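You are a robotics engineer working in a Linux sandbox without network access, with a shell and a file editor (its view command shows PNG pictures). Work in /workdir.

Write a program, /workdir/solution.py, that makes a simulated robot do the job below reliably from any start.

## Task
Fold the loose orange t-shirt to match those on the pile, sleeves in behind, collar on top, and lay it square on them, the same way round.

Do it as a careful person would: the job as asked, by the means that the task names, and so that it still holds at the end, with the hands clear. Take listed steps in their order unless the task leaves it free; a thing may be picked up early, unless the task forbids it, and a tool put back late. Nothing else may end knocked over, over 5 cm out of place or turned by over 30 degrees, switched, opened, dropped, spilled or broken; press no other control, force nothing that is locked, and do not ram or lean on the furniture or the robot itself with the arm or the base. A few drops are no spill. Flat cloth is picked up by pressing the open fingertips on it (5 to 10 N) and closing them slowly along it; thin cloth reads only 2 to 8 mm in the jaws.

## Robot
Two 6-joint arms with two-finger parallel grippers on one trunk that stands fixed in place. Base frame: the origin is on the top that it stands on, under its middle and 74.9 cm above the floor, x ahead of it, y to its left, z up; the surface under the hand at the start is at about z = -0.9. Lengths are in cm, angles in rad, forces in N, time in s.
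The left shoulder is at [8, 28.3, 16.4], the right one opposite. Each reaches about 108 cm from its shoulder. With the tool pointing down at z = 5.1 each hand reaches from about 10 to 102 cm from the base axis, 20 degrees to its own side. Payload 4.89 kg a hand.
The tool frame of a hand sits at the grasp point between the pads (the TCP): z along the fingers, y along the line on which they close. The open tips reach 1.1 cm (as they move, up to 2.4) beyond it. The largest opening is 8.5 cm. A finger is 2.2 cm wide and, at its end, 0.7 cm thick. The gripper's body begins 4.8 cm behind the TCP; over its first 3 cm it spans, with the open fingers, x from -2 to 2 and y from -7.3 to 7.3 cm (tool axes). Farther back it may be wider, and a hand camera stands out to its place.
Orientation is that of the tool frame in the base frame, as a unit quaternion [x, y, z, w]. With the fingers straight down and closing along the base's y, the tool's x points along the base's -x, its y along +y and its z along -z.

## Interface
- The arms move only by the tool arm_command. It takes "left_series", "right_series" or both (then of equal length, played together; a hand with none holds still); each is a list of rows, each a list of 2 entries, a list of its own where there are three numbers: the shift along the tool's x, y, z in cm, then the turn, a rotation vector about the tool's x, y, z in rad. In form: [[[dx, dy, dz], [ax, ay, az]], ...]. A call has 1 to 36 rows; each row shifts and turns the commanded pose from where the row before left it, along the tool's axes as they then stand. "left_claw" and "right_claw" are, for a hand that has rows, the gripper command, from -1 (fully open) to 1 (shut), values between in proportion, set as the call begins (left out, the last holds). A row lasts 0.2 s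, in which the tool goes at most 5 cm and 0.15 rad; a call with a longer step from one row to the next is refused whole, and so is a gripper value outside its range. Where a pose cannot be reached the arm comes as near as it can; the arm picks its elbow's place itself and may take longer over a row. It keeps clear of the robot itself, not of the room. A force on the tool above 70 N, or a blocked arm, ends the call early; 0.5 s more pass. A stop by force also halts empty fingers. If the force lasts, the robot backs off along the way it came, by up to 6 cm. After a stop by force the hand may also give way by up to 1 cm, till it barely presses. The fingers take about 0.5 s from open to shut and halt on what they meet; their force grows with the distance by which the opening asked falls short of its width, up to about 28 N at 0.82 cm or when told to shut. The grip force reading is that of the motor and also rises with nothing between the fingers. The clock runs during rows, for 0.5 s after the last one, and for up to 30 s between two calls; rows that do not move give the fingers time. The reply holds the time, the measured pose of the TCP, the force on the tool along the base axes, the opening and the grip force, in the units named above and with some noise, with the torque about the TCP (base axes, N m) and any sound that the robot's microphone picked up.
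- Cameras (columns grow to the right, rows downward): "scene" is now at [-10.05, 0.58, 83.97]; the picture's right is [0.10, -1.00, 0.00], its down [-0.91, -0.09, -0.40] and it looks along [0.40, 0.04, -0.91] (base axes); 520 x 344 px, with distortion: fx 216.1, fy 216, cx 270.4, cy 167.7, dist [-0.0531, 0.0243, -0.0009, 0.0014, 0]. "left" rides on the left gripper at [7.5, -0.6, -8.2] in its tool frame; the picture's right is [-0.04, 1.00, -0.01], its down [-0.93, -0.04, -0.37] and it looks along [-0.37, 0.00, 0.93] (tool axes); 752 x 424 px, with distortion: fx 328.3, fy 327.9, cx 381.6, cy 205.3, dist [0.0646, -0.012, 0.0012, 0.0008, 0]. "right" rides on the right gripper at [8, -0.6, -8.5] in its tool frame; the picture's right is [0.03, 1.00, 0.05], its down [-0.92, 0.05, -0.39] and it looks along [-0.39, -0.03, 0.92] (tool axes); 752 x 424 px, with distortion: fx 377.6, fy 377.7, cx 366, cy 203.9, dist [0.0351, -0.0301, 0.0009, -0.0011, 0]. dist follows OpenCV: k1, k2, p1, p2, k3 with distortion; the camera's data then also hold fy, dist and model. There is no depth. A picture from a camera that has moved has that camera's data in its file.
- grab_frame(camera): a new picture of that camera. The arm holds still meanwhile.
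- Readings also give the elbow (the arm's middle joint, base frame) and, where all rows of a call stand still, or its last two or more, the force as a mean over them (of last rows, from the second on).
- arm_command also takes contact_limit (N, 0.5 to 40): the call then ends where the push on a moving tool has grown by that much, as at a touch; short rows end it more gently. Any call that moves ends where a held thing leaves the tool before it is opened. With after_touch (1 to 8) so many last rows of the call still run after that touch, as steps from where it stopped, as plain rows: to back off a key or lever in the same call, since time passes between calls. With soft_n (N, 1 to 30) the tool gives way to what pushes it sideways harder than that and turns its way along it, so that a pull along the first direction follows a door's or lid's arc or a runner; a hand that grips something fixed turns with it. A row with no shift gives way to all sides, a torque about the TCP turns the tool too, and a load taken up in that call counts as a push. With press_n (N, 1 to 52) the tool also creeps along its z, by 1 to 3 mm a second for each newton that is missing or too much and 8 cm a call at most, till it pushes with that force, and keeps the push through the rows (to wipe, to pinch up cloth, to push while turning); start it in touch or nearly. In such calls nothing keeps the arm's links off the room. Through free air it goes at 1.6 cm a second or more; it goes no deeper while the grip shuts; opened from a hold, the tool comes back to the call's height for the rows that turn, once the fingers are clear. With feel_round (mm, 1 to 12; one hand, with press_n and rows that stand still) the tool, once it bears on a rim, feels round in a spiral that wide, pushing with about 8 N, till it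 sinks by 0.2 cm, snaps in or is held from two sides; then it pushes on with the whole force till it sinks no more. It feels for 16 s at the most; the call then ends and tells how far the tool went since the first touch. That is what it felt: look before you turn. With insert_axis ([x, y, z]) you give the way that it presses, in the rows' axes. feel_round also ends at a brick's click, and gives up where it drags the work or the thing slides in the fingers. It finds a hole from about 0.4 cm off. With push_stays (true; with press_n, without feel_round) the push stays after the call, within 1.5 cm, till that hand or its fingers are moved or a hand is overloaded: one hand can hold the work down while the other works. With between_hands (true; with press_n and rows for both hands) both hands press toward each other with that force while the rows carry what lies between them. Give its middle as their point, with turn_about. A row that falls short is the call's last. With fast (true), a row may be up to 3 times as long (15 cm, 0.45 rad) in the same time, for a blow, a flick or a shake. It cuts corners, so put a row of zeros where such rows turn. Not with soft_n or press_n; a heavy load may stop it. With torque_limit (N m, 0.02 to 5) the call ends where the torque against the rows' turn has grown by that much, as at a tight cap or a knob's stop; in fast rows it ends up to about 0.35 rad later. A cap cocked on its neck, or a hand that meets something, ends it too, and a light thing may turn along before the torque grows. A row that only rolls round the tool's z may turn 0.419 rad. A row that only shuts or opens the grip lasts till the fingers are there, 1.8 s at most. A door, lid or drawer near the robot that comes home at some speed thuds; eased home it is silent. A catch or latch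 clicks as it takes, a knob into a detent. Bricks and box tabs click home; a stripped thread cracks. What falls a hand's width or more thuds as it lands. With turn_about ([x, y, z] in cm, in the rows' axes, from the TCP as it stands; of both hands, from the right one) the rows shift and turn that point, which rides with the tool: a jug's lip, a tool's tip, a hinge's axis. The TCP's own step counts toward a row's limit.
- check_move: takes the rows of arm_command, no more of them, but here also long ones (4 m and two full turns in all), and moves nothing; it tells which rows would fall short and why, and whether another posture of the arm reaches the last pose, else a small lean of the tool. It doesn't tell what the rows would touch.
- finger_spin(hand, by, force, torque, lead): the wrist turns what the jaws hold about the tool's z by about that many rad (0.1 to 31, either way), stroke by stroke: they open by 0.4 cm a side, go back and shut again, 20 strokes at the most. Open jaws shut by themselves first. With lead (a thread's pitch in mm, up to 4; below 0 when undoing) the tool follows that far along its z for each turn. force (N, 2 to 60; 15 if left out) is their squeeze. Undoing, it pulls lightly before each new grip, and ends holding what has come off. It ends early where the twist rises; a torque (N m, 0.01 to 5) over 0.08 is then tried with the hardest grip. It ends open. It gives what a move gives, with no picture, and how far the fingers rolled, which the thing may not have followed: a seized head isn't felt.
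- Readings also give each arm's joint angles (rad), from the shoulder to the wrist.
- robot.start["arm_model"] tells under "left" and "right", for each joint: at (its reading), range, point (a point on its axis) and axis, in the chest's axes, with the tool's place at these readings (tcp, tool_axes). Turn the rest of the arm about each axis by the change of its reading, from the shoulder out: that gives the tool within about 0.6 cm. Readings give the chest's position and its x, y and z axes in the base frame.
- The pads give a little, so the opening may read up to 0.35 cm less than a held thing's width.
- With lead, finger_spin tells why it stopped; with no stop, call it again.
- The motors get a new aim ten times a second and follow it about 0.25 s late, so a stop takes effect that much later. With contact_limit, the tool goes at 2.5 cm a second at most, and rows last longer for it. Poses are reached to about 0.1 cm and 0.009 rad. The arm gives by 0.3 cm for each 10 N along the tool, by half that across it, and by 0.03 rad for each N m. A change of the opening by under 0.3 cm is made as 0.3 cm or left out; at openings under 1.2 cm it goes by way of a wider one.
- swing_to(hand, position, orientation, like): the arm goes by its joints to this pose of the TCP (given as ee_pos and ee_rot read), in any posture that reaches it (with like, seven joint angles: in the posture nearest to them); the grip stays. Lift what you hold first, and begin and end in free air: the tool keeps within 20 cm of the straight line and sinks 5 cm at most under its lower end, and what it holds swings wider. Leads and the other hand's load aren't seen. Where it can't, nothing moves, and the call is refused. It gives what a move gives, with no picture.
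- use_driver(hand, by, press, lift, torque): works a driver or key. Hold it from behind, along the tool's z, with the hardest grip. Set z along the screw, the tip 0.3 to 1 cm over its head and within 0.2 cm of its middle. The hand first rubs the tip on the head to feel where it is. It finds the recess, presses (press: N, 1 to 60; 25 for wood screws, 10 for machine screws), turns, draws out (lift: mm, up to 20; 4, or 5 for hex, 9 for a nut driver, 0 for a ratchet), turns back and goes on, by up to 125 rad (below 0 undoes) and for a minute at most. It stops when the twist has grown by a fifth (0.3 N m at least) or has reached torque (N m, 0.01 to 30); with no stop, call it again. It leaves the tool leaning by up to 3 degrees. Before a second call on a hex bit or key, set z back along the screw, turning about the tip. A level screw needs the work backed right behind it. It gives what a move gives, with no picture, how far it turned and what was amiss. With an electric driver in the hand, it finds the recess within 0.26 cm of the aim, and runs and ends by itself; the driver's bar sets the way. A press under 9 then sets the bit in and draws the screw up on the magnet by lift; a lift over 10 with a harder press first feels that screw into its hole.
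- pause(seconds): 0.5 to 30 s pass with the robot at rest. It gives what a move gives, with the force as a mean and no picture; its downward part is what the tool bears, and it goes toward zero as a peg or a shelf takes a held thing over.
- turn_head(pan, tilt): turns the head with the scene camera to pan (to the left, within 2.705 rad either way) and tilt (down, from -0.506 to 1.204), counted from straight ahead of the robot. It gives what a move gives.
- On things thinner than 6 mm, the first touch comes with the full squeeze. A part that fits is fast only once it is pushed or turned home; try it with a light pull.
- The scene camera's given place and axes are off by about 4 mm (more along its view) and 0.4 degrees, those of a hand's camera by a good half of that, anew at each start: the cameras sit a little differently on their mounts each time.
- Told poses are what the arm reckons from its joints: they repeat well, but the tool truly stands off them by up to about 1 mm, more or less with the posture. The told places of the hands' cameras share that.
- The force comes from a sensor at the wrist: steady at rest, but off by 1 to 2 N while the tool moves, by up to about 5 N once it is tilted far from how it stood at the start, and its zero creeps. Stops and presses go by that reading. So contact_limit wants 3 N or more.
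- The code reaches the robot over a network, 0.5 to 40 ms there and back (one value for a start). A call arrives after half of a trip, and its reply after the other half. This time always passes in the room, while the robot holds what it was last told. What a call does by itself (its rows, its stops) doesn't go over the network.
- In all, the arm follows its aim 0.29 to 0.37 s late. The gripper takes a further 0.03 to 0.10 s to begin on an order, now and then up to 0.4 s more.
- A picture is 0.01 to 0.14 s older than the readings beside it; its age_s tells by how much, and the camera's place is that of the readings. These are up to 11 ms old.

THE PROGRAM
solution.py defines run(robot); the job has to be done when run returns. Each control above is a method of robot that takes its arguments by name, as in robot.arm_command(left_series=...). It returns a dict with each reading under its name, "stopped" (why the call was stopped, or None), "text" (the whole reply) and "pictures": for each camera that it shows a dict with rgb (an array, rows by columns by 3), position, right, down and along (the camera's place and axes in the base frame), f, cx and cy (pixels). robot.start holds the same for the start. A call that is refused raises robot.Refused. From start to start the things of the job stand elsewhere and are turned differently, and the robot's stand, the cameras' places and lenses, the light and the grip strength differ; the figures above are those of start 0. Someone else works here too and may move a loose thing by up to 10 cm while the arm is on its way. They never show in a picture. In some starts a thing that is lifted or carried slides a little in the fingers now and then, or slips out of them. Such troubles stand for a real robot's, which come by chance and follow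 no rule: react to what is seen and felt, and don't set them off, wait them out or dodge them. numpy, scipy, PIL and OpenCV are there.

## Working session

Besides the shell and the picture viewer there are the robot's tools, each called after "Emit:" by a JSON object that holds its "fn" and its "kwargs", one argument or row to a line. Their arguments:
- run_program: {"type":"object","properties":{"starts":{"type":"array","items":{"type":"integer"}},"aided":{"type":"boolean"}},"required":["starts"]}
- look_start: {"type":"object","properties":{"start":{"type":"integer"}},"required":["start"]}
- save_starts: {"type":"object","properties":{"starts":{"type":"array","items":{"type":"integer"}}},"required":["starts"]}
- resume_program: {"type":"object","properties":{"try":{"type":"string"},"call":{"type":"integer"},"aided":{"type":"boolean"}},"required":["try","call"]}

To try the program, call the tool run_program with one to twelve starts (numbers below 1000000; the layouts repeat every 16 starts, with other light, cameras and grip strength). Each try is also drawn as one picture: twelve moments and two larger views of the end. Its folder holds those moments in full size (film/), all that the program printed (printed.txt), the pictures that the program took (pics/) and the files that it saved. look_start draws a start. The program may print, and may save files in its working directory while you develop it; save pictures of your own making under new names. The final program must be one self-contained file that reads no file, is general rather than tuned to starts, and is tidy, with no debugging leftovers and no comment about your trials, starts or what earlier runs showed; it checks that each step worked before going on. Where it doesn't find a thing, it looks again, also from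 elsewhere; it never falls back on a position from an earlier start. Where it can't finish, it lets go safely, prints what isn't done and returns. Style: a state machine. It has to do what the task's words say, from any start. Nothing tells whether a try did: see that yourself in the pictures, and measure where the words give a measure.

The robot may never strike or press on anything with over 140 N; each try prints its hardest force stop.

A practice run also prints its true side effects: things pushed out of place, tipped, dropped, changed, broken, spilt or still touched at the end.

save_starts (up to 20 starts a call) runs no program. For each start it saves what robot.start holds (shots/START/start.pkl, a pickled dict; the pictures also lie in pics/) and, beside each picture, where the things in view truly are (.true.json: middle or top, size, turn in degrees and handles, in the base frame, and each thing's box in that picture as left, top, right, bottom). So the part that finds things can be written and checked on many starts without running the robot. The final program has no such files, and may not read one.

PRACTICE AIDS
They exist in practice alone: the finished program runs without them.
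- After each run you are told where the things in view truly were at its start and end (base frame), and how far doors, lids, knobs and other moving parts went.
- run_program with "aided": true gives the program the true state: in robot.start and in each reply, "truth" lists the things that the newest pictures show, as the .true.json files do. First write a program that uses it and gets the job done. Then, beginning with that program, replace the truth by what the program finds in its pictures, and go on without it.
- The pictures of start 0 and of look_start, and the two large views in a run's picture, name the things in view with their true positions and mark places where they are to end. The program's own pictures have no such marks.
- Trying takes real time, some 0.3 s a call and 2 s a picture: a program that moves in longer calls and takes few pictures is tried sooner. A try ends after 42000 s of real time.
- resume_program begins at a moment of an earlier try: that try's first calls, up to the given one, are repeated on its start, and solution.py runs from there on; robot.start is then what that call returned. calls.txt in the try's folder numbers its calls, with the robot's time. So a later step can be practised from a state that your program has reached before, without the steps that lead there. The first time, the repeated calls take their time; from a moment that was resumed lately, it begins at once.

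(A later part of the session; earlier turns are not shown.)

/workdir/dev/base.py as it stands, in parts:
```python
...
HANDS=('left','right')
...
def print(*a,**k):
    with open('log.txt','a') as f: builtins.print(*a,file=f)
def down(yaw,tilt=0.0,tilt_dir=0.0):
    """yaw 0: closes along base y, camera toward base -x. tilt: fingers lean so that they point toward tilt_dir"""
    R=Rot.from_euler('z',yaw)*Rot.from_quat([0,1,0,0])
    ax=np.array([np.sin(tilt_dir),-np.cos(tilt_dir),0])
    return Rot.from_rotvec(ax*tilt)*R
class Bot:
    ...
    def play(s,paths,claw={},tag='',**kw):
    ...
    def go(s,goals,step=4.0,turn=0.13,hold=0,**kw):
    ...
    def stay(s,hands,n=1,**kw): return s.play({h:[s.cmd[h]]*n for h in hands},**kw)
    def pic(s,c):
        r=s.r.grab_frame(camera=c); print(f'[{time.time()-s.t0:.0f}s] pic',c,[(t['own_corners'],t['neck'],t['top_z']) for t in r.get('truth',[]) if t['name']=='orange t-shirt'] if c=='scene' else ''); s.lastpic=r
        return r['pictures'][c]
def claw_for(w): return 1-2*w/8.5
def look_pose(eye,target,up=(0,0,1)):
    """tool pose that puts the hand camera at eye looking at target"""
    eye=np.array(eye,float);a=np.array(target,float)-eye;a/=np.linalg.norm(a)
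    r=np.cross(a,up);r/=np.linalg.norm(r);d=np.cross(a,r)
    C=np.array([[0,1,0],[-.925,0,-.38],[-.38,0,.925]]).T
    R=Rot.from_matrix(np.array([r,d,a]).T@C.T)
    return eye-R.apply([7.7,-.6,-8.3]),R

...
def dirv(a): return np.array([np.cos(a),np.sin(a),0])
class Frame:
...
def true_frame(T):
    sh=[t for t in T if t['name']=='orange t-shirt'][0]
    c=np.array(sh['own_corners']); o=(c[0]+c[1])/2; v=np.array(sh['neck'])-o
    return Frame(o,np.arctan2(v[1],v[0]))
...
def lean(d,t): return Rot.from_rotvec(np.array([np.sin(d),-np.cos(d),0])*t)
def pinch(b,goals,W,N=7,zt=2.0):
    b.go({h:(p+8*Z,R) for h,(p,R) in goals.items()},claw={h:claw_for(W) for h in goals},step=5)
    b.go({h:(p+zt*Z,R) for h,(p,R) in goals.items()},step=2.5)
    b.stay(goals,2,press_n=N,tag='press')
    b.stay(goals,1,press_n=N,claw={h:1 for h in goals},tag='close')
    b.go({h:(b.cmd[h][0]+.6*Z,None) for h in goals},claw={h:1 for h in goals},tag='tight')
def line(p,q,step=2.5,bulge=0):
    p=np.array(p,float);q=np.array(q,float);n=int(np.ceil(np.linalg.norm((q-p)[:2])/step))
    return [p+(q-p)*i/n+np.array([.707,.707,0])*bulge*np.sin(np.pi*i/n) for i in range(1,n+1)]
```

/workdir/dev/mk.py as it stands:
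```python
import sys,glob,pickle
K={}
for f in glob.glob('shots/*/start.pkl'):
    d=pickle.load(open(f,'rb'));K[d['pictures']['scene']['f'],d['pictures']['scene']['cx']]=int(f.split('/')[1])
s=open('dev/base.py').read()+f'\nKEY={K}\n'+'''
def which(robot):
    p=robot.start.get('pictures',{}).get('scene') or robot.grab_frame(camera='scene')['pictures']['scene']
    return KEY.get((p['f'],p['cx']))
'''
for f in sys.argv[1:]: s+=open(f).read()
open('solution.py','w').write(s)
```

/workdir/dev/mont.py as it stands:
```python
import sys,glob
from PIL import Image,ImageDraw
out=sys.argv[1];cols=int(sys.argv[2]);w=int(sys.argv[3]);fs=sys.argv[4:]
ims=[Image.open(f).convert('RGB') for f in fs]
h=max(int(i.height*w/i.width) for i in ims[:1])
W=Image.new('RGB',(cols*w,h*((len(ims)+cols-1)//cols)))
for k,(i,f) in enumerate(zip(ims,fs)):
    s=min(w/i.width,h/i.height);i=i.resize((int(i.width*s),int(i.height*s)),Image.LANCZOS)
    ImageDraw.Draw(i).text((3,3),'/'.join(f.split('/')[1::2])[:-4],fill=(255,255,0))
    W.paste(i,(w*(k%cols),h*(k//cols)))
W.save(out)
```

```bash
cd /workdir; cut -c1-700 runs/007*/log.txt; python3 dev/mont.py pics/m.png 2 700 $(ls runs/007*/pics/*.png | tail -4)
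```

```text
[2s t=3.3]   | l [45.11, 20.05, 15.01] e0.1 F[0.3, 0.6, -0.5] w6.03 g0.0 | r [45.01, -19.98, 15.02] e0.0 F[0.1, 0.1, 0.2] w6.03 g0.0
first 0.1s {'stopped': None, 'every row is in reach': '', 'truth': [{'name': 'orange t-shirt', 'centre': [36.7, 6.1, -0.6], 'corners': [[28.4, -20.3, -0.5], [62.1, 17.2, -0.5], [30.6, 34.0, -0.6], [8.4, 9.2, -0.6]], 'top_z': 0.0, 'own_corners': [[30.6, 34.0, -0.6], [8.4, 9.2, -0.6], [28.4, -20.3, -0.5], [62.1, 17.2, -0.5]], 'lies_open': 1.0, 'neck': [51.8, -7.4, -0.6]}], 'pictures': {}} every row is in reach
splay 0.1 0.1s  every row is in reach
splay 0.2 0.1s  every row is in reach
splay 0.3 0.1s  every row is in reach
splay 0.45 0.1s  every row is in reach
splay 0.6 0.1s  every row is in reach
[5s t=6.6]   | l [44.98, 39.99, 25.01] e0.0 F[0.2, -0.4, -0.4] w6.03 g0.0 | r [45.01, -20.0, 25.01] e0.0 F[0.1, -0.1, -0.4] w6.03 g0.0
post z3 0.4s  right hand would fall short: row 22, 23, 24, 25, 26, 27, 28, 29, 30, 31, 32, 33, 34, 35, 36 (row 22: the arm would meet the robot's body; short by 1.0 cm and 0.0 rad; no clear posture reaches the last pose from here)
base z3 0.2s  right hand would fall short: row 17, 18, 19, 20, 21, 22, 23, 24, 25, 26, 27, 28, 29, 30, 31, 32, 33, 34, 35, 36 (row 17: the arm would meet the robot's body; short by 0.8 cm and 0.0 rad; no clear posture reaches the last pose from here)
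post z10 0.2s  right hand would fall short: row 24, 25, 26, 27, 28, 29, 30, 31, 32, 33, 34, 35, 36 (row 24: the arm would meet the robot's body; short by 0.7 cm and 0.0 rad; no clear posture reaches the last pose from here)
base z10 0.2s  right hand would fall short: row 22, 23, 24, 25, 26, 27, 28, 29, 30, 31, 32, 33, 34, 35, 36 (row 22: the arm would meet the robot's body; short by 1.0 cm and 0.0 rad; no clear posture reaches the last pose from here)
post z30 0.1s  right hand would fall short: row 29, 30, 31, 32, 33, 34, 35, 36 (row 29: the arm would meet the robot's body; short by 0.6 cm and 0.0 rad; no clear posture reaches the last pose from here)
base z30 0.2s  right hand would fall short: row 22, 23, 24, 25, 26, 27, 28, 29, 30, 31, 32, 33, 34, 35, 36 (row 22: the arm would meet the robot's body; short by 0.5 cm and 0.0 rad; no clear posture reaches the last pose from here; it does with the tool turned by [-0.524, 0.0, 0.0] rad about the base axes)
far 0.1s  right hand would fall short: row 20, 21, 22, 23, 24, 25, 26, 27, 28, 29, 30, 31, 32, 33, 34, 35, 36 (row 20: joint 3 at its end (1 is at the shoulder); short by 1.2 cm and 0.0 rad; no clear posture reaches the last pose from here)
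[8s t=10.1]   | l [36.42, 18.43, 33.65] e1.7 F[-0.6, -0.7, -1.8] w6.03 g0.1 | r [21.55, -22.56, 19.4] e2.9 F[2.7, 3.3, 1.9] w6.03 g0.0
SHORT , tilt: [0.218, 1.121] [0.033, 0.428, 0.0, 1.496, 0.26, 1.183, -0.058] [-0.307, 0.105, 0.0, 2.295, 0.845, 1.154, -0.059]
[9s] pic right 
[10s] pic left 
12.1
[12s] pic scene [([[30.6, 34.0, -0.6], [8.4, 9.2, -0.6], [28.4, -20.3, -0.5], [62.1, 17.2, -0.5]], [51.8, -7.4, -0.6], 0.0)]
13.9
[14s] pic scene [([[30.6, 34.0, -0.6], [8.4, 9.2, -0.6], [28.4, -20.3, -0.5], [62.1, 17.2, -0.5]], [51.8, -7.4, -0.6], 0.0)]
```

View /workdir/pics/m.png

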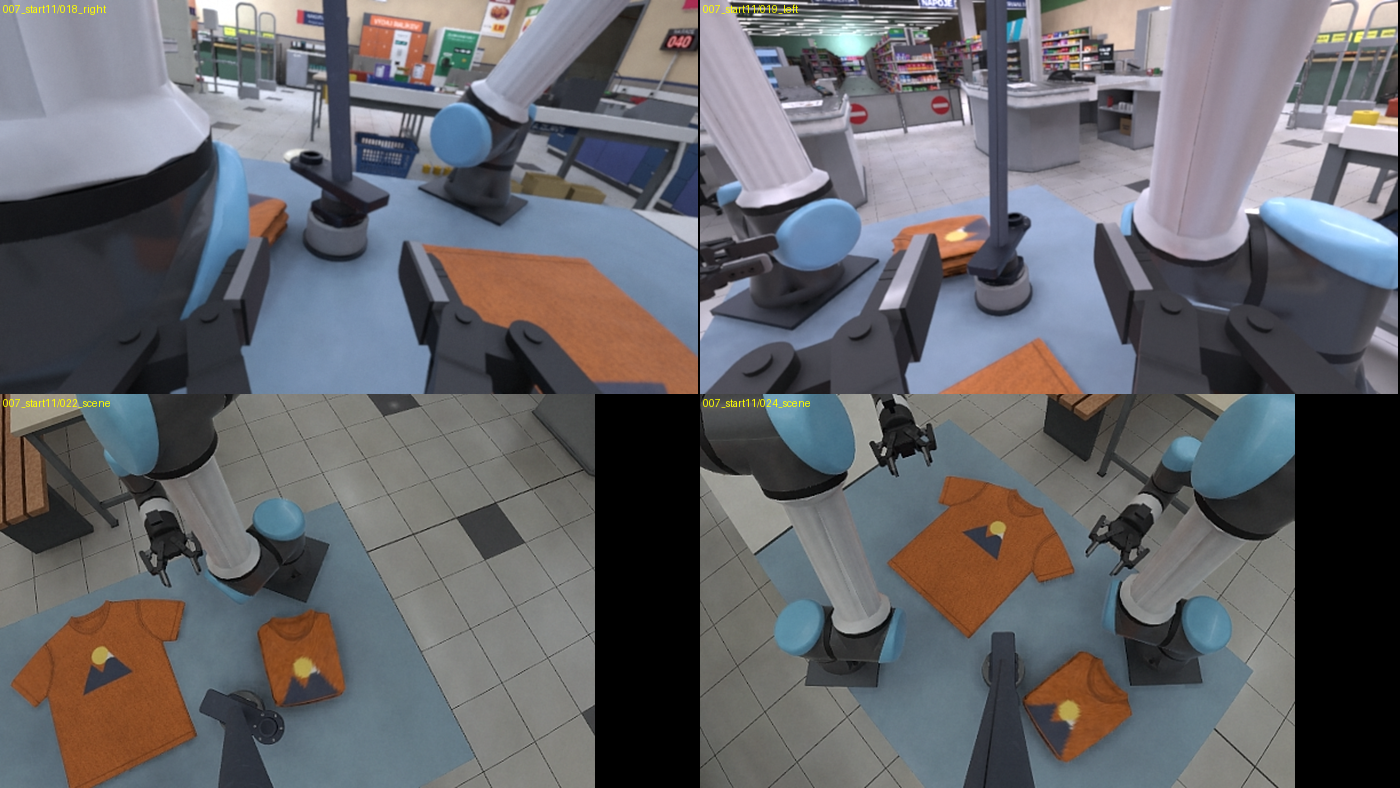

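Emit:
{"fn": "save_starts", "kwargs": {
  "starts": [133,149,165,181]
}}

```text
shots/133: start.pkl, pics/000_scene.true.json, pics/000_right.true.json, pics/000_left.true.json
shots/149: start.pkl, pics/000_scene.true.json, pics/000_right.true.json, pics/000_left.true.json
shots/165: start.pkl, pics/000_scene.true.json, pics/000_right.true.json, pics/000_left.true.json
shots/181: start.pkl, pics/000_scene.true.json, pics/000_right.true.json, pics/000_left.true.json
```

```bash
cd /workdir; cat > dev/e5a.py <<'E'
def truth(b):
    b.pic('scene');return [t for t in b.lastpic['truth'] if t['name']=='orange t-shirt'][0]
def snap(b,c,name):
    p=b.pic(c);cv2.imwrite(f'v_{name}.png',p['rgb'][...,::-1])
    import json;json.dump({k:np.asarray(v).tolist() for k,v in p.items() if k!='rgb'},open(f'v_{name}.json','w'))
def zfold(b,P,Fs,Fh,ds=0,dh=0,tilt=.5):
    z0=P.o[2];R=down(P.yaw);X=54
    pinch(b,{'left':(P(Fs,40.2),R),'right':(P(Fh,2.0),R)},6)
    b.go({'left':(P(0,40.3,38),R),'right':(P(0,1.9,38),R)},step=4)
    def bar(c,yaw,t=0): 
        R=down(yaw,t,np.pi)
        return {'left':(c+19.2*dirv(yaw),R),'right':(c-19.2*dirv(yaw),R)}
    def run_bar(L,**kw): b.play({h:[x[h] for x in L] for h in HANDS},**kw)
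    def lay(L,**kw): run_bar([bar(np.array([X+s,0,z0+h]),np.pi/2,t) for s,h,t in L],**kw)
    c0=P(0,21.1,38);c1=np.array([X+3,0,z0+38]);n=10
    run_bar([bar(c0+(c1-c0)*i/n,P.yaw+(np.pi/2-P.yaw)*i/n) for i in range(1,n+1)])
    e=(-1,3,tilt)
    paths={}
    for h,y,d in (('left',19.2,ds),('right',-19.2,dh)):
        m=(-16.5+d,19-d,0)
        L=list(np.linspace((3,38,0),m,11)[1:])+list(np.linspace(m,e,10)[1:])
        paths[h]=[(np.array([X+s,y,z0+hh]),down(np.pi/2,t,np.pi)) for s,hh,t in L]
    b.play(paths)
    b.stay(HANDS,1,claw={h:claw_for(2.5) for h in HANDS})
    lay(line(e,(e[0]+4,e[1]+2,e[2]),1.5)+line((e[0]+4,e[1]+2,e[2]),(e[0]+4,15,0),2.5))
    b.go({'left':look_pose([X-8,0,42],[X-7.99,0,0],(-1,0,0)),'right':([40,-35,20],down(0))},claw={h:-1 for h in HANDS},step=5)
    snap(b,'left','strip');t=truth(b)
    return Frame([t['neck'][0],t['neck'][1]-43.1,z0],np.pi/2)
def pair(S,s,h,t=0,half=6.3,splay=.3,turn=0):
    """left hand on +u side"""
    out={}
    for hd,sg in (('left',1),('right',-1)):
        yaw=S.yaw-np.pi/2+(np.pi if sg>0 else 0)
        out[hd]=(S(sg*half,s,h),lean(S.yaw,t)*lean(S.yaw+sg*np.pi/2,splay)*down(yaw))
    return out
def grab2(b,S,l=21.8,W=6):
    g=pair(S,l,.4)
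    b.go({'left':(S(12,l+10,20),down(-1.5)),'right':(S(-10,l-12,20),down(0))},step=5)
    pinch(b,g,W)
def half_on_table(b,S,l=21.8):
    grab2(b,S,l)
    def lay(L): 
        L=[pair(S,l+s,h,t) for s,h,t in L];b.play({h:[x[h] for x in L] for h in HANDS})
    lay(line((0,3,0),(14,27,0),3));snap(b,'right','hang2')
    lay(line((14,27,0),(-11,3.5,.5)))
    b.stay(HANDS,1,claw={h:claw_for(3) for h in HANDS})
    lay(line((-11,3.5,.5),(-15,5.5,.5),1.5)+line((-15,5.5,.5),(-15,16,0),2.5))
    b.go({'left':(S(10,l+25,25),down(-1.5))},step=5)
    b.go({'left':(S(10,l+35,25),down(0)),'right':look_pose(S(0,l,32),S(0.01,l,0),(-1,0,0))},claw={h:-1 for h in HANDS},step=5)
    snap(b,'right','half');t=truth(b)
    return Frame([t['neck'][0],t['neck'][1]-9.8,S.o[2]],np.pi/2)
def final(b,Q):
    b.go({'right':look_pose(Q(0,0,32),Q(0,0.01,0),-Q.v)},claw={'right':-1},step=5);snap(b,'right','top');snap(b,'left','side');truth(b)
E
cat > dev/e5.py <<'E'
def run(robot):
    b=Bot(robot); k=which(robot); print('start',k); i=(k-5)//16; V=i%6+1; rep=i//6
    P=true_frame(robot.start['truth']); z0=P.o[2]
    Q=Frame([54.3,-42.8,4.9],np.radians(19.5))
    S=zfold(b,P,8.4,7.0,0.2,1.4) if V==5 or rep else zfold(b,P,8.3,8.1,.2,.4)
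    watch=look_pose([72,-12,24],Q(0,0,5))
    H='right'
    if V==6:
        grab2(b,S)
        L=[pair(S,21.8+s,h,t) for s,h,t in line((0,3,0),(0,32,0),3)]
        n=16
        for j in range(1,n+1):
            f=j/n;F=Frame(S(0,21.8,32)*(1-f)+f*np.array([50,5,z0+27]),S.yaw+f*(0 if rep else .5));L.append(pair(F,0,0))
        b.play({h:[x[h] for x in L] for h in HANDS})
        F.o[2]=z0;t=0 if rep else .8
        L=[pair(F,s,h,t) for s,h,t in line((0,27,0),(-30,3.5,t))];b.play({h:[x[h] for x in L] for h in HANDS})
        b.stay(HANDS,1,claw={h:claw_for(3) for h in HANDS})
        L=[pair(F,s,h,t) for s,h,t in line((-30,3.5,t),(-34,5.5,t),1.5)+line((-34,5.5,t),(-34,20,0),2)];b.play({h:[x[h] for x in L] for h in HANDS})
        b.go({'left':([55,30,25],down(-1.5))},step=5)
        b.go({'left':look_pose([60,20,15],F(0,-19,0)),'right':look_pose(F(0,-19,32),F(0.01,-19,0),(-1,0,0))},claw={h:-1 for h in HANDS},step=5)
        snap(b,'right','top');snap(b,'left','side');truth(b);return
    if V<5: K=half_on_table(b,S)
    else: K=Frame(S(0,21.8),S.yaw)
    b.go({'left':look_pose(K.o+[22,32,22],K.o+[0,0,12])},step=5)
    if V in (1,2):
        dy=0 if V==1 else -np.pi/2
        pinch(b,{H:(K(0,0,1),down(K.yaw+dy))},8.4,10);snap(b,'left','pinch')
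        b.go({H:(K(0,0,22),None)},step=2.5);snap(b,'left','hang')
        b.go({H:(Q(0,0,16),down(Q.yaw+dy))});b.go({'left':watch},step=5)
        b.go({H:(Q(0,0,3.2),None)},step=1.5);snap(b,'left','laid')
        for w in (3,6,8.4): b.stay([H],2,press_n=3,claw={H:claw_for(w)})
        b.go({H:(Q(0,0,16),None)},step=2)
    if V==3:
        pinch(b,{H:(K(0,-8.5,1),down(K.yaw))},6,10);snap(b,'left','pinch')
        b.go({H:(K(0,0,31),None)},step=2.5);snap(b,'left','hang')
        b.go({H:(Q(0,16,25),down(Q.yaw))});b.go({'left':watch},step=5)
        b.go({H:(Q(0,-8.5,3.2),None)},step=2.5);snap(b,'left','laid')
        for w in (3,6): b.stay([H],2,press_n=3,claw={H:claw_for(w)})
        b.go({H:(Q(0,-8.5,16),None)},step=2)
    if V in (4,5):
        if V==4: pinch(b,{H:(K(0,-9,.5),down(0))},8.4,9)
        else: pinch(b,{H:(K(0,0,.3),down(0))},8.4,9)
        snap(b,'left','pinch')
        b.go({H:(K(0,0,31),down(0))},step=2.5);snap(b,'left','hang')
        yaw=Q.yaw-np.pi/2
        b.go({'left':([50,25,30],down(0))},step=5)
        b.go({H:(Q(0,24,26),down(yaw))})
        b.play({H:[(Q(0,s,h),down(yaw,t,Q.yaw)) for s,h,t in line((24,26,0),(20,18,0))+line((20,18,0),(7,6,.5))+line((7,6,.5),(-10,3.5,.5),2)]})
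        b.go({'left':watch},step=5);snap(b,'left','laid')
        b.stay([H],1,claw={H:claw_for(3)})
        b.go({H:(Q(0,-14,5.5),None)},step=1.5)
        b.go({H:(Q(0,-14,20),down(yaw))})
    final(b,Q)
E
python3 dev/mk.py dev/e5a.py dev/e5.py
```

```text
(no output)
```

Emit:
{"fn": "run_program", "kwargs": {
  "starts": [5,21,37,53,69,85,101,117,133,149,165,181],
  "aided": true
}}

```text
start 5: the program ran to its end; ended at 90 s after 49 calls; force stops 0; side effects: none; picture: runs/009_start5/film.png
truly, at the start (base frame, cm): orange t-shirt middle [42.0, 7.7, -0.5], its own corners (two of the hem, then the upper outer ends) [[14.4, 14.8, -0.6], [26.4, -16.2, -0.5], [61.7, -11.7, -0.4], [43.5, 35.3, -0.5]], the middle of its top edge [60.9, 15.0, -0.6], 100% lying open; folded orange t-shirt middle [54.4, -43.0, 4.2]; folded orange t-shirt middle [54.3, -42.4, 2.2]; folded orange t-shirt middle [53.9, -43.2, 0.2]
truly, at the end (base frame, cm): orange t-shirt middle [52.9, -43.5, 6.6], its own corners (two of the hem, then the upper outer ends) [[60.7, -40.1, 7.4], [60.9, -41.5, 5.4], [56.6, -37.5, 7.2], [58.5, -42.3, 6.1]], the middle of its top edge [63.3, -39.4, 7.8], 21% lying open; folded orange t-shirt middle [54.3, -43.0, 3.8]; folded orange t-shirt middle [54.2, -42.4, 2.0]; folded orange t-shirt middle [53.9, -43.2, 0.1]

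start 21: the program ran to its end; ended at 90 s after 49 calls; force stops 0; side effects: none; picture: runs/009_start21/film.png
truly, at the start (base frame, cm): orange t-shirt middle [42.0, 7.7, -0.5], its own corners (two of the hem, then the upper outer ends) [[14.4, 14.8, -0.6], [26.4, -16.2, -0.5], [61.7, -11.7, -0.4], [43.5, 35.3, -0.5]], the middle of its top edge [60.9, 15.0, -0.6], 100% lying open; folded orange t-shirt middle [54.4, -43.0, 4.2]; folded orange t-shirt middle [54.3, -42.4, 2.2]; folded orange t-shirt middle [53.9, -43.2, 0.2]
truly, at the end (base frame, cm): orange t-shirt middle [54.2, -42.4, 7.0], its own corners (two of the hem, then the upper outer ends) [[57.7, -39.7, 4.9], [58.4, -45.1, 4.6], [57.4, -39.1, 6.6], [57.1, -43.5, 5.6]], the middle of its top edge [58.7, -41.8, 4.8], 19% lying open; folded orange t-shirt middle [54.4, -43.0, 4.0]; folded orange t-shirt middle [54.3, -42.4, 2.1]; folded orange t-shirt middle [53.9, -43.2, 0.2]

start 37: the program ran to its end; ended at 89 s after 48 calls; force stops 0; side effects: none; picture: runs/009_start37/film.png
truly, at the start (base frame, cm): orange t-shirt middle [42.0, 7.7, -0.5], its own corners (two of the hem, then the upper outer ends) [[14.4, 14.8, -0.6], [26.4, -16.2, -0.5], [61.7, -11.7, -0.4], [43.5, 35.3, -0.5]], the middle of its top edge [60.9, 15.0, -0.6], 100% lying open; folded orange t-shirt middle [54.4, -43.0, 4.2]; folded orange t-shirt middle [54.3, -42.4, 2.2]; folded orange t-shirt middle [54.0, -43.2, 0.2]
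truly, at the end (base frame, cm): orange t-shirt middle [53.8, -43.4, 6.8], its own corners (two of the hem, then the upper outer ends) [[62.8, -42.6, 7.4], [63.7, -42.4, 6.6], [58.7, -38.6, 7.5], [59.8, -46.0, 5.6]], the middle of its top edge [64.0, -42.3, 8.4], 20% lying open; folded orange t-shirt middle [53.8, -43.2, 3.9]; folded orange t-shirt middle [54.1, -42.5, 2.0]; folded orange t-shirt middle [53.9, -43.2, 0.1]

start 53: the program ran to its end; ended at 98 s after 49 calls; force stops 0; side effects: none; picture: runs/009_start53/film.png
truly, at the start (base frame, cm): orange t-shirt middle [42.0, 7.7, -0.5], its own corners (two of the hem, then the upper outer ends) [[14.4, 14.8, -0.6], [26.4, -16.2, -0.5], [61.7, -11.7, -0.4], [43.5, 35.3, -0.5]], the middle of its top edge [60.9, 15.0, -0.6], 100% lying open; folded orange t-shirt middle [54.4, -43.0, 4.2]; folded orange t-shirt middle [54.3, -42.4, 2.2]; folded orange t-shirt middle [53.9, -43.2, 0.2]
truly, at the end (base frame, cm): orange t-shirt middle [51.6, -44.0, 6.5], its own corners (two of the hem, then the upper outer ends) [[60.1, -40.7, 6.3], [61.5, -43.6, 6.2], [58.7, -40.2, 6.5], [58.2, -43.2, 6.6]], the middle of its top edge [61.3, -42.2, 6.0], 26% lying open; folded orange t-shirt middle [52.9, -43.5, 4.0]; folded orange t-shirt middle [54.1, -42.5, 2.1]; folded orange t-shirt middle [53.9, -43.2, 0.2]

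start 69: the program ran to its end; ended at 67 s after 34 calls; force stops 0; side effects: none; picture: runs/009_start69/film.png
truly, at the start (base frame, cm): orange t-shirt middle [42.0, 7.7, -0.5], its own corners (two of the hem, then the upper outer ends) [[14.4, 14.8, -0.6], [26.4, -16.2, -0.5], [61.7, -11.7, -0.4], [43.5, 35.3, -0.5]], the middle of its top edge [60.9, 15.0, -0.6], 100% lying open; folded orange t-shirt middle [54.4, -43.0, 4.2]; folded orange t-shirt middle [54.3, -42.4, 2.2]; folded orange t-shirt middle [53.9, -43.2, 0.2]
truly, at the end (base frame, cm): orange t-shirt middle [53.0, -43.0, 6.4], its own corners (two of the hem, then the upper outer ends) [[62.2, -39.8, 6.0], [61.8, -40.4, 5.6], [54.4, -35.0, 6.8], [58.2, -43.6, 6.1]], the middle of its top edge [63.4, -41.3, 6.6], 23% lying open; folded orange t-shirt middle [51.6, -44.0, 3.9]; folded orange t-shirt middle [53.8, -42.6, 2.1]; folded orange t-shirt middle [53.7, -43.3, 0.2]

start 85: the program crashed; ended at 53 s after 23 calls; force stops 0; side effects: returned tee is still touched; picture: runs/009_start85/film.png
truly, at the start (base frame, cm): orange t-shirt middle [42.0, 7.7, -0.5], its own corners (two of the hem, then the upper outer ends) [[14.4, 14.8, -0.6], [26.4, -16.2, -0.5], [61.7, -11.7, -0.4], [43.5, 35.3, -0.5]], the middle of its top edge [60.9, 15.0, -0.6], 100% lying open; folded orange t-shirt middle [54.4, -43.0, 4.2]; folded orange t-shirt middle [54.3, -42.4, 2.2]; folded orange t-shirt middle [53.9, -43.2, 0.2]
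truly, at the end (base frame, cm): orange t-shirt middle [56.9, -7.8, 1.8], its own corners (two of the hem, then the upper outer ends) [[50.6, -4.0, -0.2], [56.8, 0.6, -0.6], [50.0, -5.5, 1.0], [57.5, -5.0, -0.3]], the middle of its top edge [52.6, 3.5, -0.6], 25% lying open; folded orange t-shirt middle [54.3, -42.4, 2.2]; folded orange t-shirt middle [54.4, -43.0, 4.2]; folded orange t-shirt middle [53.9, -43.2, 0.2]
Traceback (most recent call last):
  File "solution.py", line 167, in run
    L=[pair(F,s,h,t) for s,h,t in line((-30,3.5,t),(-34,5.5,t),1.5)+line((-34,5.5,t),(-34,20,0),2)];b.play({h:[x[h] for x in L] for h in HANDS})
                                                                                                    ~~~~~~^^^^^^^^^^^^^^^^^^^^^^^^^^^^^^^^^^^^^^
  File "solution.py", line 32, in play
    s.last=s.r.arm_command(**a)
           ~~~~~~~~~~~~~~~^^^^^
Refused: row 1 steps farther than a row can; nothing moved

start 101: the program ran to its end; ended at 89 s after 49 calls; force stops 0; side effects: none; picture: runs/009_start101/film.png
truly, at the start (base frame, cm): orange t-shirt middle [42.0, 7.7, -0.5], its own corners (two of the hem, then the upper outer ends) [[14.4, 14.8, -0.6], [26.4, -16.2, -0.5], [61.7, -11.7, -0.4], [43.5, 35.3, -0.5]], the middle of its top edge [60.9, 15.0, -0.6], 100% lying open; folded orange t-shirt middle [54.4, -43.0, 4.2]; folded orange t-shirt middle [54.3, -42.4, 2.2]; folded orange t-shirt middle [53.9, -43.2, 0.2]
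truly, at the end (base frame, cm): orange t-shirt middle [53.5, -43.2, 7.1], its own corners (two of the hem, then the upper outer ends) [[61.3, -38.1, 7.0], [61.7, -40.2, 8.3], [57.0, -36.9, 6.9], [58.0, -42.4, 7.5]], the middle of its top edge [63.4, -39.6, 8.7], 19% lying open; folded orange t-shirt middle [54.4, -43.0, 4.1]; folded orange t-shirt middle [54.3, -42.4, 2.2]; folded orange t-shirt middle [53.9, -43.2, 0.2]

start 117: the program ran to its end; ended at 88 s after 49 calls; force stops 0; side effects: none; picture: runs/009_start117/film.png
truly, at the start (base frame, cm): orange t-shirt middle [42.0, 7.7, -0.5], its own corners (two of the hem, then the upper outer ends) [[14.4, 14.8, -0.6], [26.4, -16.2, -0.5], [61.7, -11.7, -0.4], [43.5, 35.3, -0.5]], the middle of its top edge [60.9, 15.0, -0.6], 100% lying open; folded orange t-shirt middle [54.4, -43.0, 4.2]; folded orange t-shirt middle [54.3, -42.4, 2.2]; folded orange t-shirt middle [53.9, -43.2, 0.2]
truly, at the end (base frame, cm): orange t-shirt middle [54.1, -42.7, 6.7], its own corners (two of the hem, then the upper outer ends) [[56.4, -39.9, 3.7], [58.2, -43.7, 5.4], [56.8, -37.0, 7.2], [55.7, -43.5, 5.9]], the middle of its top edge [58.3, -42.4, 4.2], 14% lying open; folded orange t-shirt middle [54.4, -43.0, 3.8]; folded orange t-shirt middle [54.3, -42.4, 1.9]; folded orange t-shirt middle [53.9, -43.2, 0.1]

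start 133: the program ran to its end; ended at 90 s after 48 calls; force stops 0; side effects: none; picture: runs/009_start133/film.png
truly, at the start (base frame, cm): orange t-shirt middle [42.0, 7.7, -0.5], its own corners (two of the hem, then the upper outer ends) [[14.4, 14.8, -0.6], [26.4, -16.2, -0.5], [61.7, -11.7, -0.4], [43.5, 35.3, -0.5]], the middle of its top edge [60.9, 15.0, -0.6], 100% lying open; folded orange t-shirt middle [54.4, -43.0, 4.2]; folded orange t-shirt middle [54.3, -42.4, 2.2]; folded orange t-shirt middle [53.9, -43.2, 0.2]
truly, at the end (base frame, cm): orange t-shirt middle [53.9, -42.2, 6.6], its own corners (two of the hem, then the upper outer ends) [[63.5, -36.7, 7.4], [62.1, -39.1, 7.9], [56.6, -34.9, 6.6], [59.1, -44.4, 6.4]], the middle of its top edge [64.0, -39.8, 8.1], 21% lying open; folded orange t-shirt middle [53.3, -43.3, 3.8]; folded orange t-shirt middle [53.8, -42.5, 2.0]; folded orange t-shirt middle [53.6, -43.2, 0.1]

start 149: the program ran to its end; ended at 100 s after 49 calls; force stops 0; side effects: none; picture: runs/009_start149/film.png
truly, at the start (base frame, cm): orange t-shirt middle [42.0, 7.7, -0.5], its own corners (two of the hem, then the upper outer ends) [[14.4, 14.8, -0.6], [26.4, -16.2, -0.5], [61.7, -11.7, -0.4], [43.5, 35.3, -0.5]], the middle of its top edge [60.9, 15.0, -0.6], 100% lying open; folded orange t-shirt middle [54.4, -43.0, 4.2]; folded orange t-shirt middle [54.3, -42.4, 2.2]; folded orange t-shirt middle [53.9, -43.2, 0.2]
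truly, at the end (base frame, cm): orange t-shirt middle [51.2, -44.6, 6.4], its own corners (two of the hem, then the upper outer ends) [[60.5, -42.1, 6.5], [60.1, -43.5, 6.9], [54.7, -37.6, 6.5], [57.3, -46.5, 6.2]], the middle of its top edge [61.4, -42.5, 6.6], 25% lying open; folded orange t-shirt middle [52.8, -43.5, 4.0]; folded orange t-shirt middle [54.1, -42.5, 2.1]; folded orange t-shirt middle [53.9, -43.2, 0.2]

start 165: the program ran to its end; ended at 63 s after 34 calls; force stops 0; side effects: none; picture: runs/009_start165/film.png
truly, at the start (base frame, cm): orange t-shirt middle [42.0, 7.7, -0.5], its own corners (two of the hem, then the upper outer ends) [[14.4, 14.8, -0.6], [26.4, -16.2, -0.5], [61.7, -11.7, -0.4], [43.5, 35.3, -0.5]], the middle of its top edge [60.9, 15.0, -0.6], 100% lying open; folded orange t-shirt middle [54.4, -43.0, 4.2]; folded orange t-shirt middle [54.3, -42.4, 2.2]; folded orange t-shirt middle [53.9, -43.2, 0.2]
truly, at the end (base frame, cm): orange t-shirt middle [52.8, -43.1, 6.5], its own corners (two of the hem, then the upper outer ends) [[62.3, -40.1, 5.6], [61.1, -40.5, 6.4], [54.9, -35.9, 6.3], [56.8, -43.0, 6.1]], the middle of its top edge [63.3, -41.6, 7.9], 22% lying open; folded orange t-shirt middle [51.7, -43.9, 3.9]; folded orange t-shirt middle [54.0, -42.5, 2.1]; folded orange t-shirt middle [53.9, -43.2, 0.2]

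start 181: the program ran to its end; ended at 65 s after 28 calls; force stops 0; side effects: none; picture: runs/009_start181/film.png
truly, at the start (base frame, cm): orange t-shirt middle [42.0, 7.7, -0.5], its own corners (two of the hem, then the upper outer ends) [[14.4, 14.8, -0.6], [26.4, -16.2, -0.5], [61.7, -11.7, -0.4], [43.5, 35.3, -0.5]], the middle of its top edge [60.9, 15.0, -0.6], 100% lying open; folded orange t-shirt middle [54.4, -43.0, 4.2]; folded orange t-shirt middle [54.3, -42.4, 2.2]; folded orange t-shirt middle [54.0, -43.2, 0.2]
truly, at the end (base frame, cm): orange t-shirt middle [50.3, -17.0, 0.8], its own corners (two of the hem, then the upper outer ends) [[45.4, -6.5, -0.4], [53.8, -11.0, 1.1], [44.4, -10.1, 1.8], [53.9, -11.1, 0.8]], the middle of its top edge [49.7, -6.4, -0.6], 26% lying open; folded orange t-shirt middle [54.4, -43.0, 4.2]; folded orange t-shirt middle [54.3, -42.4, 2.2]; folded orange t-shirt middle [54.0, -43.2, 0.2]
```

```bash
cd /workdir; grep -B1 SHORT runs/008*/log.txt | cut -c1-200; for r in "5 21 37 53 69" "101 117 133 149 165"; do F=""; for s in $r; do d=runs/008_start$s; h=$d/v_half.png; [ -f $h ] || h=$d/v_strip.png; F="$F $h $d/v_hang.png $d/v_side.png $d/v_top.png"; done; python3 dev/mont.py pics/m$s.png 4 480 $F; done
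```

```text
grep: runs/008*/log.txt: No such file or directory
Traceback (most recent call last):
  File "/workdir/dev/mont.py", line 4, in <module>
    ims=[Image.open(f).convert('RGB') for f in fs]
         ~~~~~~~~~~^^^
FileNotFoundError: [Errno 2] No such file or directory: 'runs/008_start5/v_strip.png'
Traceback (most recent call last):
  File "/workdir/dev/mont.py", line 4, in <module>
    ims=[Image.open(f).convert('RGB') for f in fs]
         ~~~~~~~~~~^^^
FileNotFoundError: [Errno 2] No such file or directory: 'runs/008_start101/v_strip.png'
```

View /workdir/pics/m69.png

```text
The path /workdir/pics/m69.png does not exist. Please provide a valid path.
```

View /workdir/pics/m165.png

```text
The path /workdir/pics/m165.png does not exist. Please provide a valid path.
```

```bash
cd /workdir; grep -B1 -E "SHORT|stopped" runs/009*/log.txt | cut -c9-200 | head -30; F=""; for s in 5 101 37 133 53 149 69 165; do d=runs/009_start$s; h=$d/v_half.png; [ -f $h ] || h=$d/v_strip.png; F="$F $h $d/v_hang.png $d/v_side.png $d/v_top.png"; done; python3 dev/mont.py pics/m.png 4 400 $F
```

```text
_start101/log.txt-[991s t=79.3]   | l [66.87, -16.35, 15.9] e2.7 F[-2.7, -2.0, -1.8] w8.48 g0.0 | r [54.1, -42.82, 20.53] e0.4 F[0.0, 0.2, -0.5] w1.49 g19.7
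_start101/log.txt:SHORT , tilt: [0.278, 1.08] [0.309, 1.408, 0.0, 0.099, -0.091, 0.211, -0.019] [-0.298, -0.012, 0.0, 1.955, 1.951, 1.573, -0.639]

_start117/log.txt-[994s t=76.2]   | l [66.8, -16.47, 15.86] e2.6 F[1.0, -0.4, 0.9] w8.53 g0.1 | r [54.37, -42.79, 20.37] e0.5 F[-0.2, -0.1, -0.3] w1.59 g26.9
_start117/log.txt:SHORT , tilt: [0.227, 1.068] [0.311, 1.443, 0.0, 0.028, -0.129, 0.211, -0.028] [-0.297, 0.002, 0.0, 1.941, 1.939, 1.569, 0.93]

_start133/log.txt-[930s t=80.5]   | l [66.75, -15.31, 15.98] e3.7 F[0.6, -2.1, 0.3] w8.49 g0.1 | r [69.54, -37.48, 29.24] e0.7 F[-0.4, 0.3, -0.4] w0.75 g32.9
_start133/log.txt:SHORT , tilt: [0.028, 1.086] [0.297, 1.407, 0.0, 0.11, -0.126, 0.229, -0.065] [-0.141, 0.321, 0.0, 1.332, 1.644, 1.567, -0.489]

_start181/log.txt-[698s t=56.0]   | l [56.0, -28.93, 6.48] e13.0 F[0.9, 0.2, -0.3] w3.0 g0.2 | r [43.74, -29.06, 8.25] e11.2 F[0.5, -0.5, -1.2] w3.04 g0.0
_start181/log.txt:SHORT , tilt: [0.342, 1.04] [0.745, 1.372, 0.0, 0.019, 1.173, 1.372, -2.416] [-0.012, -0.094, 0.0, 2.543, 2.74, 1.571, -0.009]

_start21/log.txt-[1004s t=78.8]   | l [66.93, -16.48, 15.68] e2.6 F[5.2, -1.1, -1.7] w8.52 g0.1 | r [54.44, -42.74, 20.73] e0.2 F[-0.6, 0.5, -0.9] w1.2 g39.3
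_start21/log.txt:SHORT , tilt: [0.384, 0.948] [0.311, 1.436, 0.0, 0.045, -0.108, 0.213, -0.01] [-0.29, 0.002, 0.0, 1.934, 1.932, 1.581, 0.937]

_start37/log.txt-[925s t=79.5]   | l [66.8, -15.35, 15.85] e3.7 F[-1.6, -1.9, 1.7] w8.53 g0.0 | r [69.36, -37.43, 29.68] e0.2 F[-0.7, 0.3, 0.5] w0.8 g39.4
_start37/log.txt:SHORT , tilt: [0.426, 0.942] [0.298, 1.412, 0.0, 0.099, -0.131, 0.227, -0.059] [-0.14, 0.309, 0.0, 1.34, 1.655, 1.573, -0.482]

_start5/log.txt-[959s t=79.9]   | l [66.94, -16.43, 15.82] e2.6 F[1.5, 2.0, -0.5] w8.52 g0.1 | r [54.12, -42.83, 20.58] e0.4 F[0.0, -0.2, 0.2] w1.28 g23.1
_start5/log.txt:SHORT , tilt: [0.073, 1.072] [0.309, 1.447, 0.0, 0.021, -0.136, 0.209, -0.023] [-0.297, -0.007, 0.0, 1.948, 1.941, 1.576, -0.637]

_start85/log.txt-[680s t=52.0]   | l [63.78, -7.25, 12.34] e15.7 F[0.0, 0.0, 0.7] w0.71 g15.7 | r [53.42, -14.47, 11.44] e14.1 F[-0.1, 1.1, 0.6] w0.71 g12.5
_start85/log.txt:SHORT , tilt: [0.007, 1.089] [0.518, 1.262, 0.0, 0.079, 0.794, 1.543, -2.061] [0.023, 0.197, 0.0, 2.129, 2.384, 1.002, -0.389]
```

View /workdir/pics/m.png

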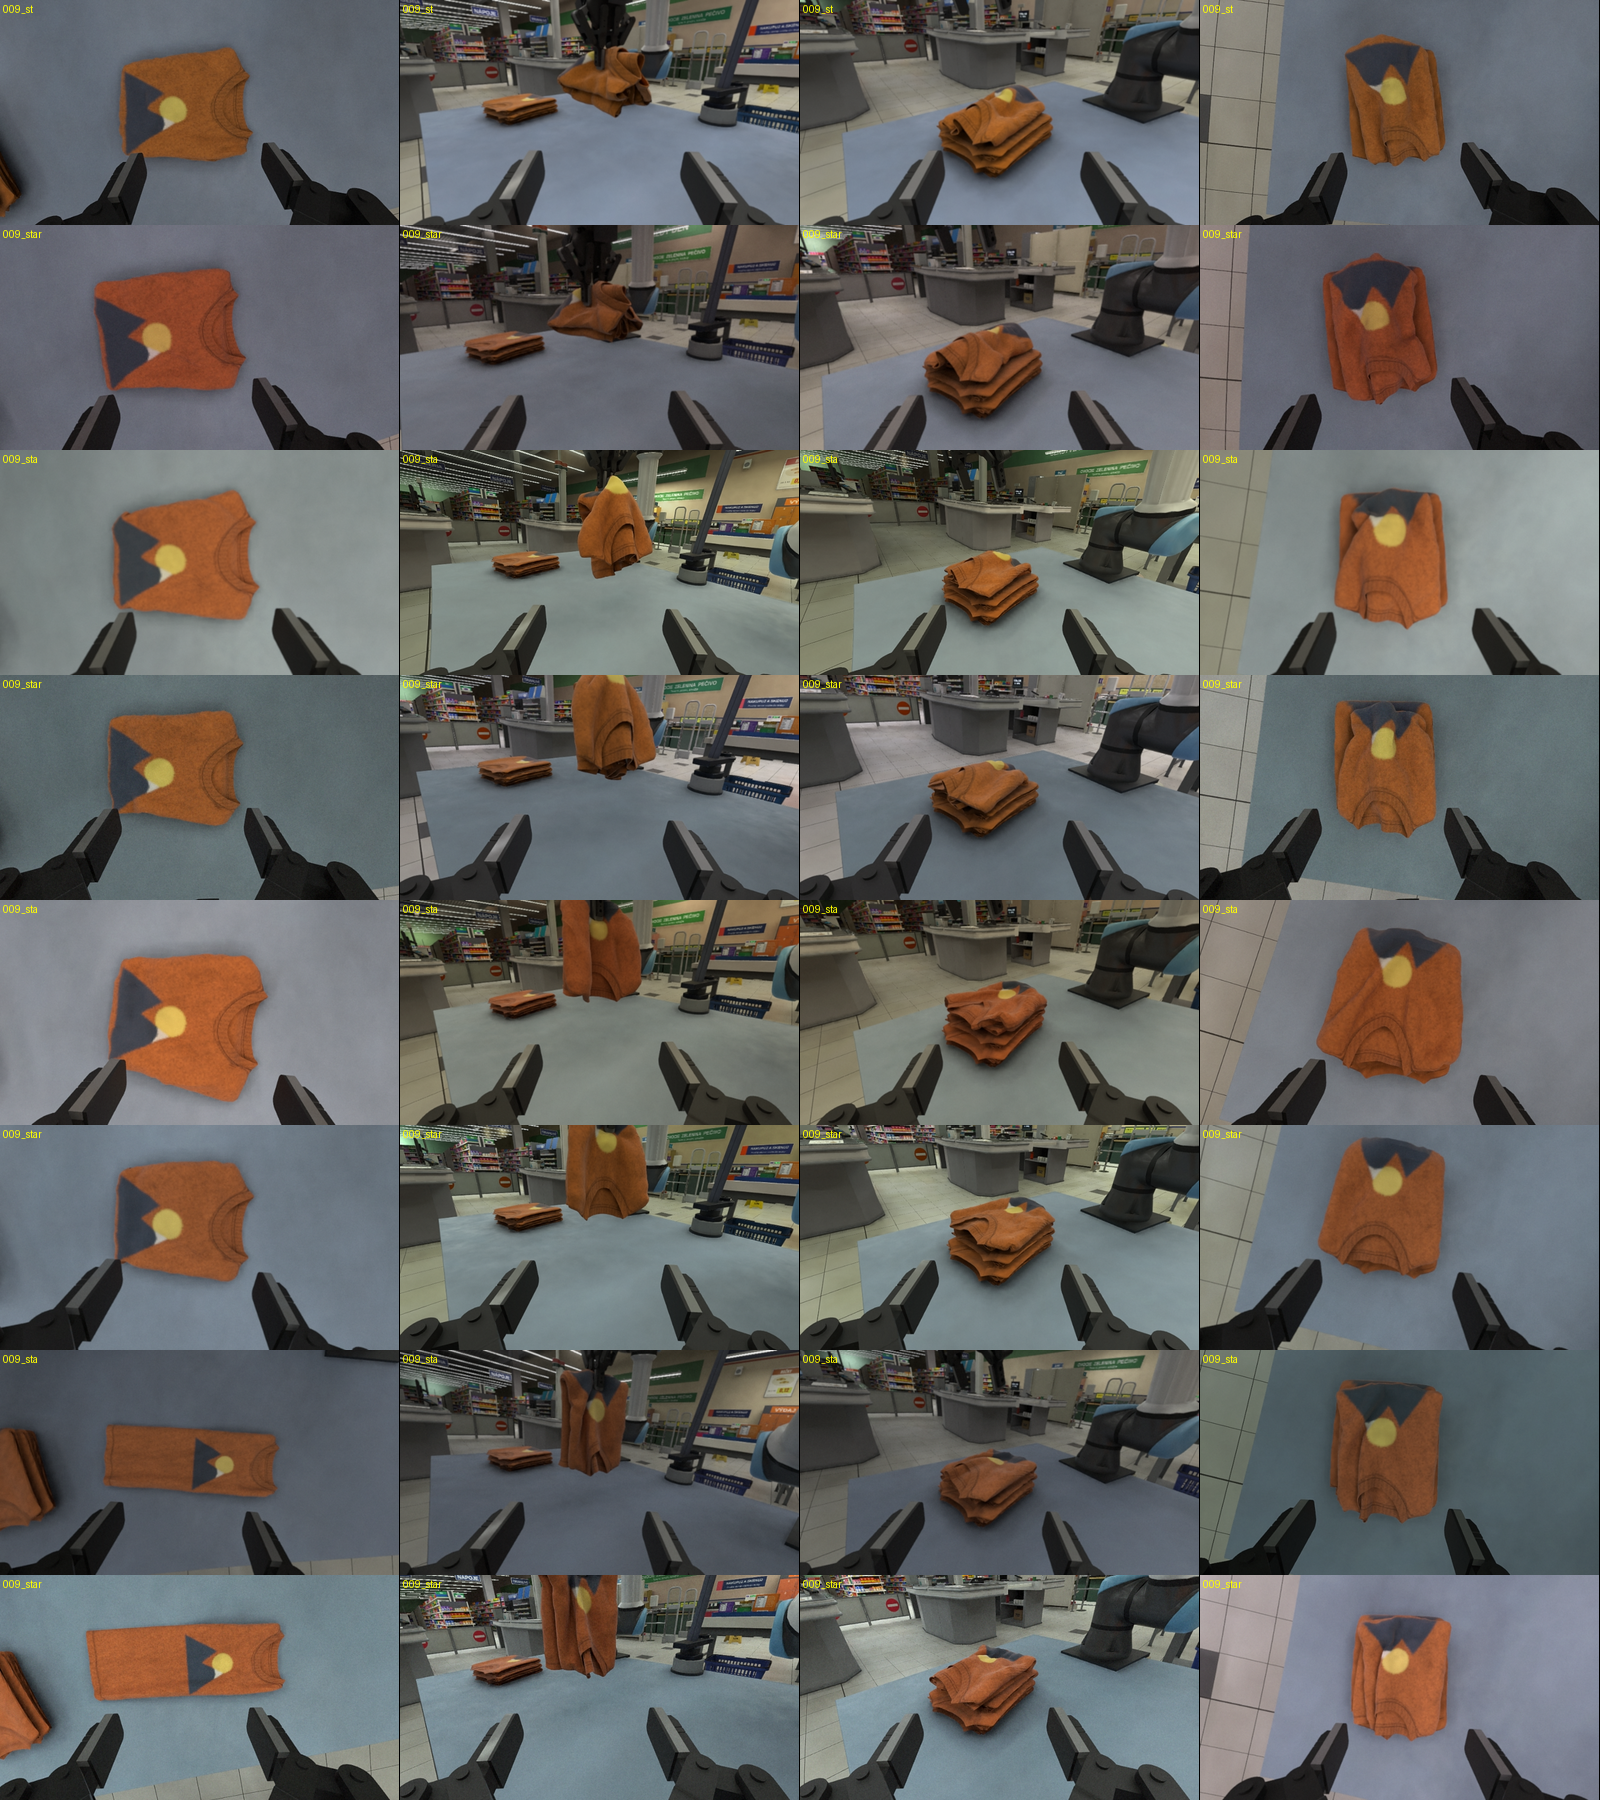

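```bash
cd /workdir; sed -i "s#'/'.join(f.split('/')\[1::2\])\[:-4\]#f.split('/')[1]+' '+f.split('/')[-1][:-4]#" dev/mont.py; for s in 53 149 69 165; do grep tight runs/009_start$s/log.txt | sed 's/F\[[^]]*\]//g' | cut -c1-150; done; F=""; for s in 53 149; do d=runs/009_start$s; F="$F $d/v_strip.png $d/v_hang2.png $d/v_pinch.png $d/v_laid.png"; done; python3 - $F <<'E'
import sys
from PIL import Image
W=Image.new('RGB',(4*450,2*380))
for k,f in enumerate(sys.argv[1:]):
    im=Image.open(f);box=[(140,10,620,415),(230,60,530,313),(260,170,500,372),(260,100,500,302)][k%4]
    W.paste(im.crop(box).resize((450,380),Image.LANCZOS),(450*(k%4),380*(k//4)))
W.save('pics/m.png')
E
```

```text
[136s t=10.8] tight  | l [60.87, 6.1, 2.11] e0.4  w0.4 g15.7 | r [25.21, -7.53, 2.19] e0.3  w0.4 g42.7
[496s t=41.8] tight  | l [51.9, 0.65, 2.61] e0.3  w0.68 g30.5 | r [38.9, 0.66, 2.38] e0.4  w0.65 g18.2
[755s t=68.0] tight  | l [62.38, 24.31, 14.67] e0.3  w8.53 g0.0 | r [46.03, -9.43, 2.37] e0.4  w0.8 g43.2
[144s t=12.9] tight  | l [60.87, 6.0, 2.15] e0.4  w0.47 g3.6 | r [24.75, -6.48, 2.29] e0.3  w0.39 g32.7
[479s t=43.8] tight  | l [51.87, 0.61, 2.53] e0.4  w0.66 g25.3 | r [38.95, 0.56, 2.46] e0.3  w0.62 g13.5
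[768s t=72.8] tight  | l [62.07, 24.66, 14.57] e0.4  w8.5 g0.0 | r [45.74, -9.06, 2.75] e0.3  w1.05 g29.3
[141s t=12.2] tight  | l [60.9, 5.96, 2.2] e0.3  w0.44 g24.8 | r [24.82, -6.48, 2.26] e0.3  w0.67 g2.5
[428s t=41.1] tight  | l [62.08, 25.25, 14.65] e0.3  w8.53 g0.1 | r [45.85, 0.59, 2.32] e0.4  w0.76 g15.5
[97s t=8.4] tight  | l [60.94, 6.02, 2.13] e0.4  w0.44 g37.6 | r [24.77, -6.57, 2.26] e0.2  w0.44 g38.2
[379s t=37.0] tight  | l [62.26, 24.86, 14.54] e0.4  w8.51 g0.0 | r [46.0, 0.14, 2.34] e0.4  w0.81 g27.2
```

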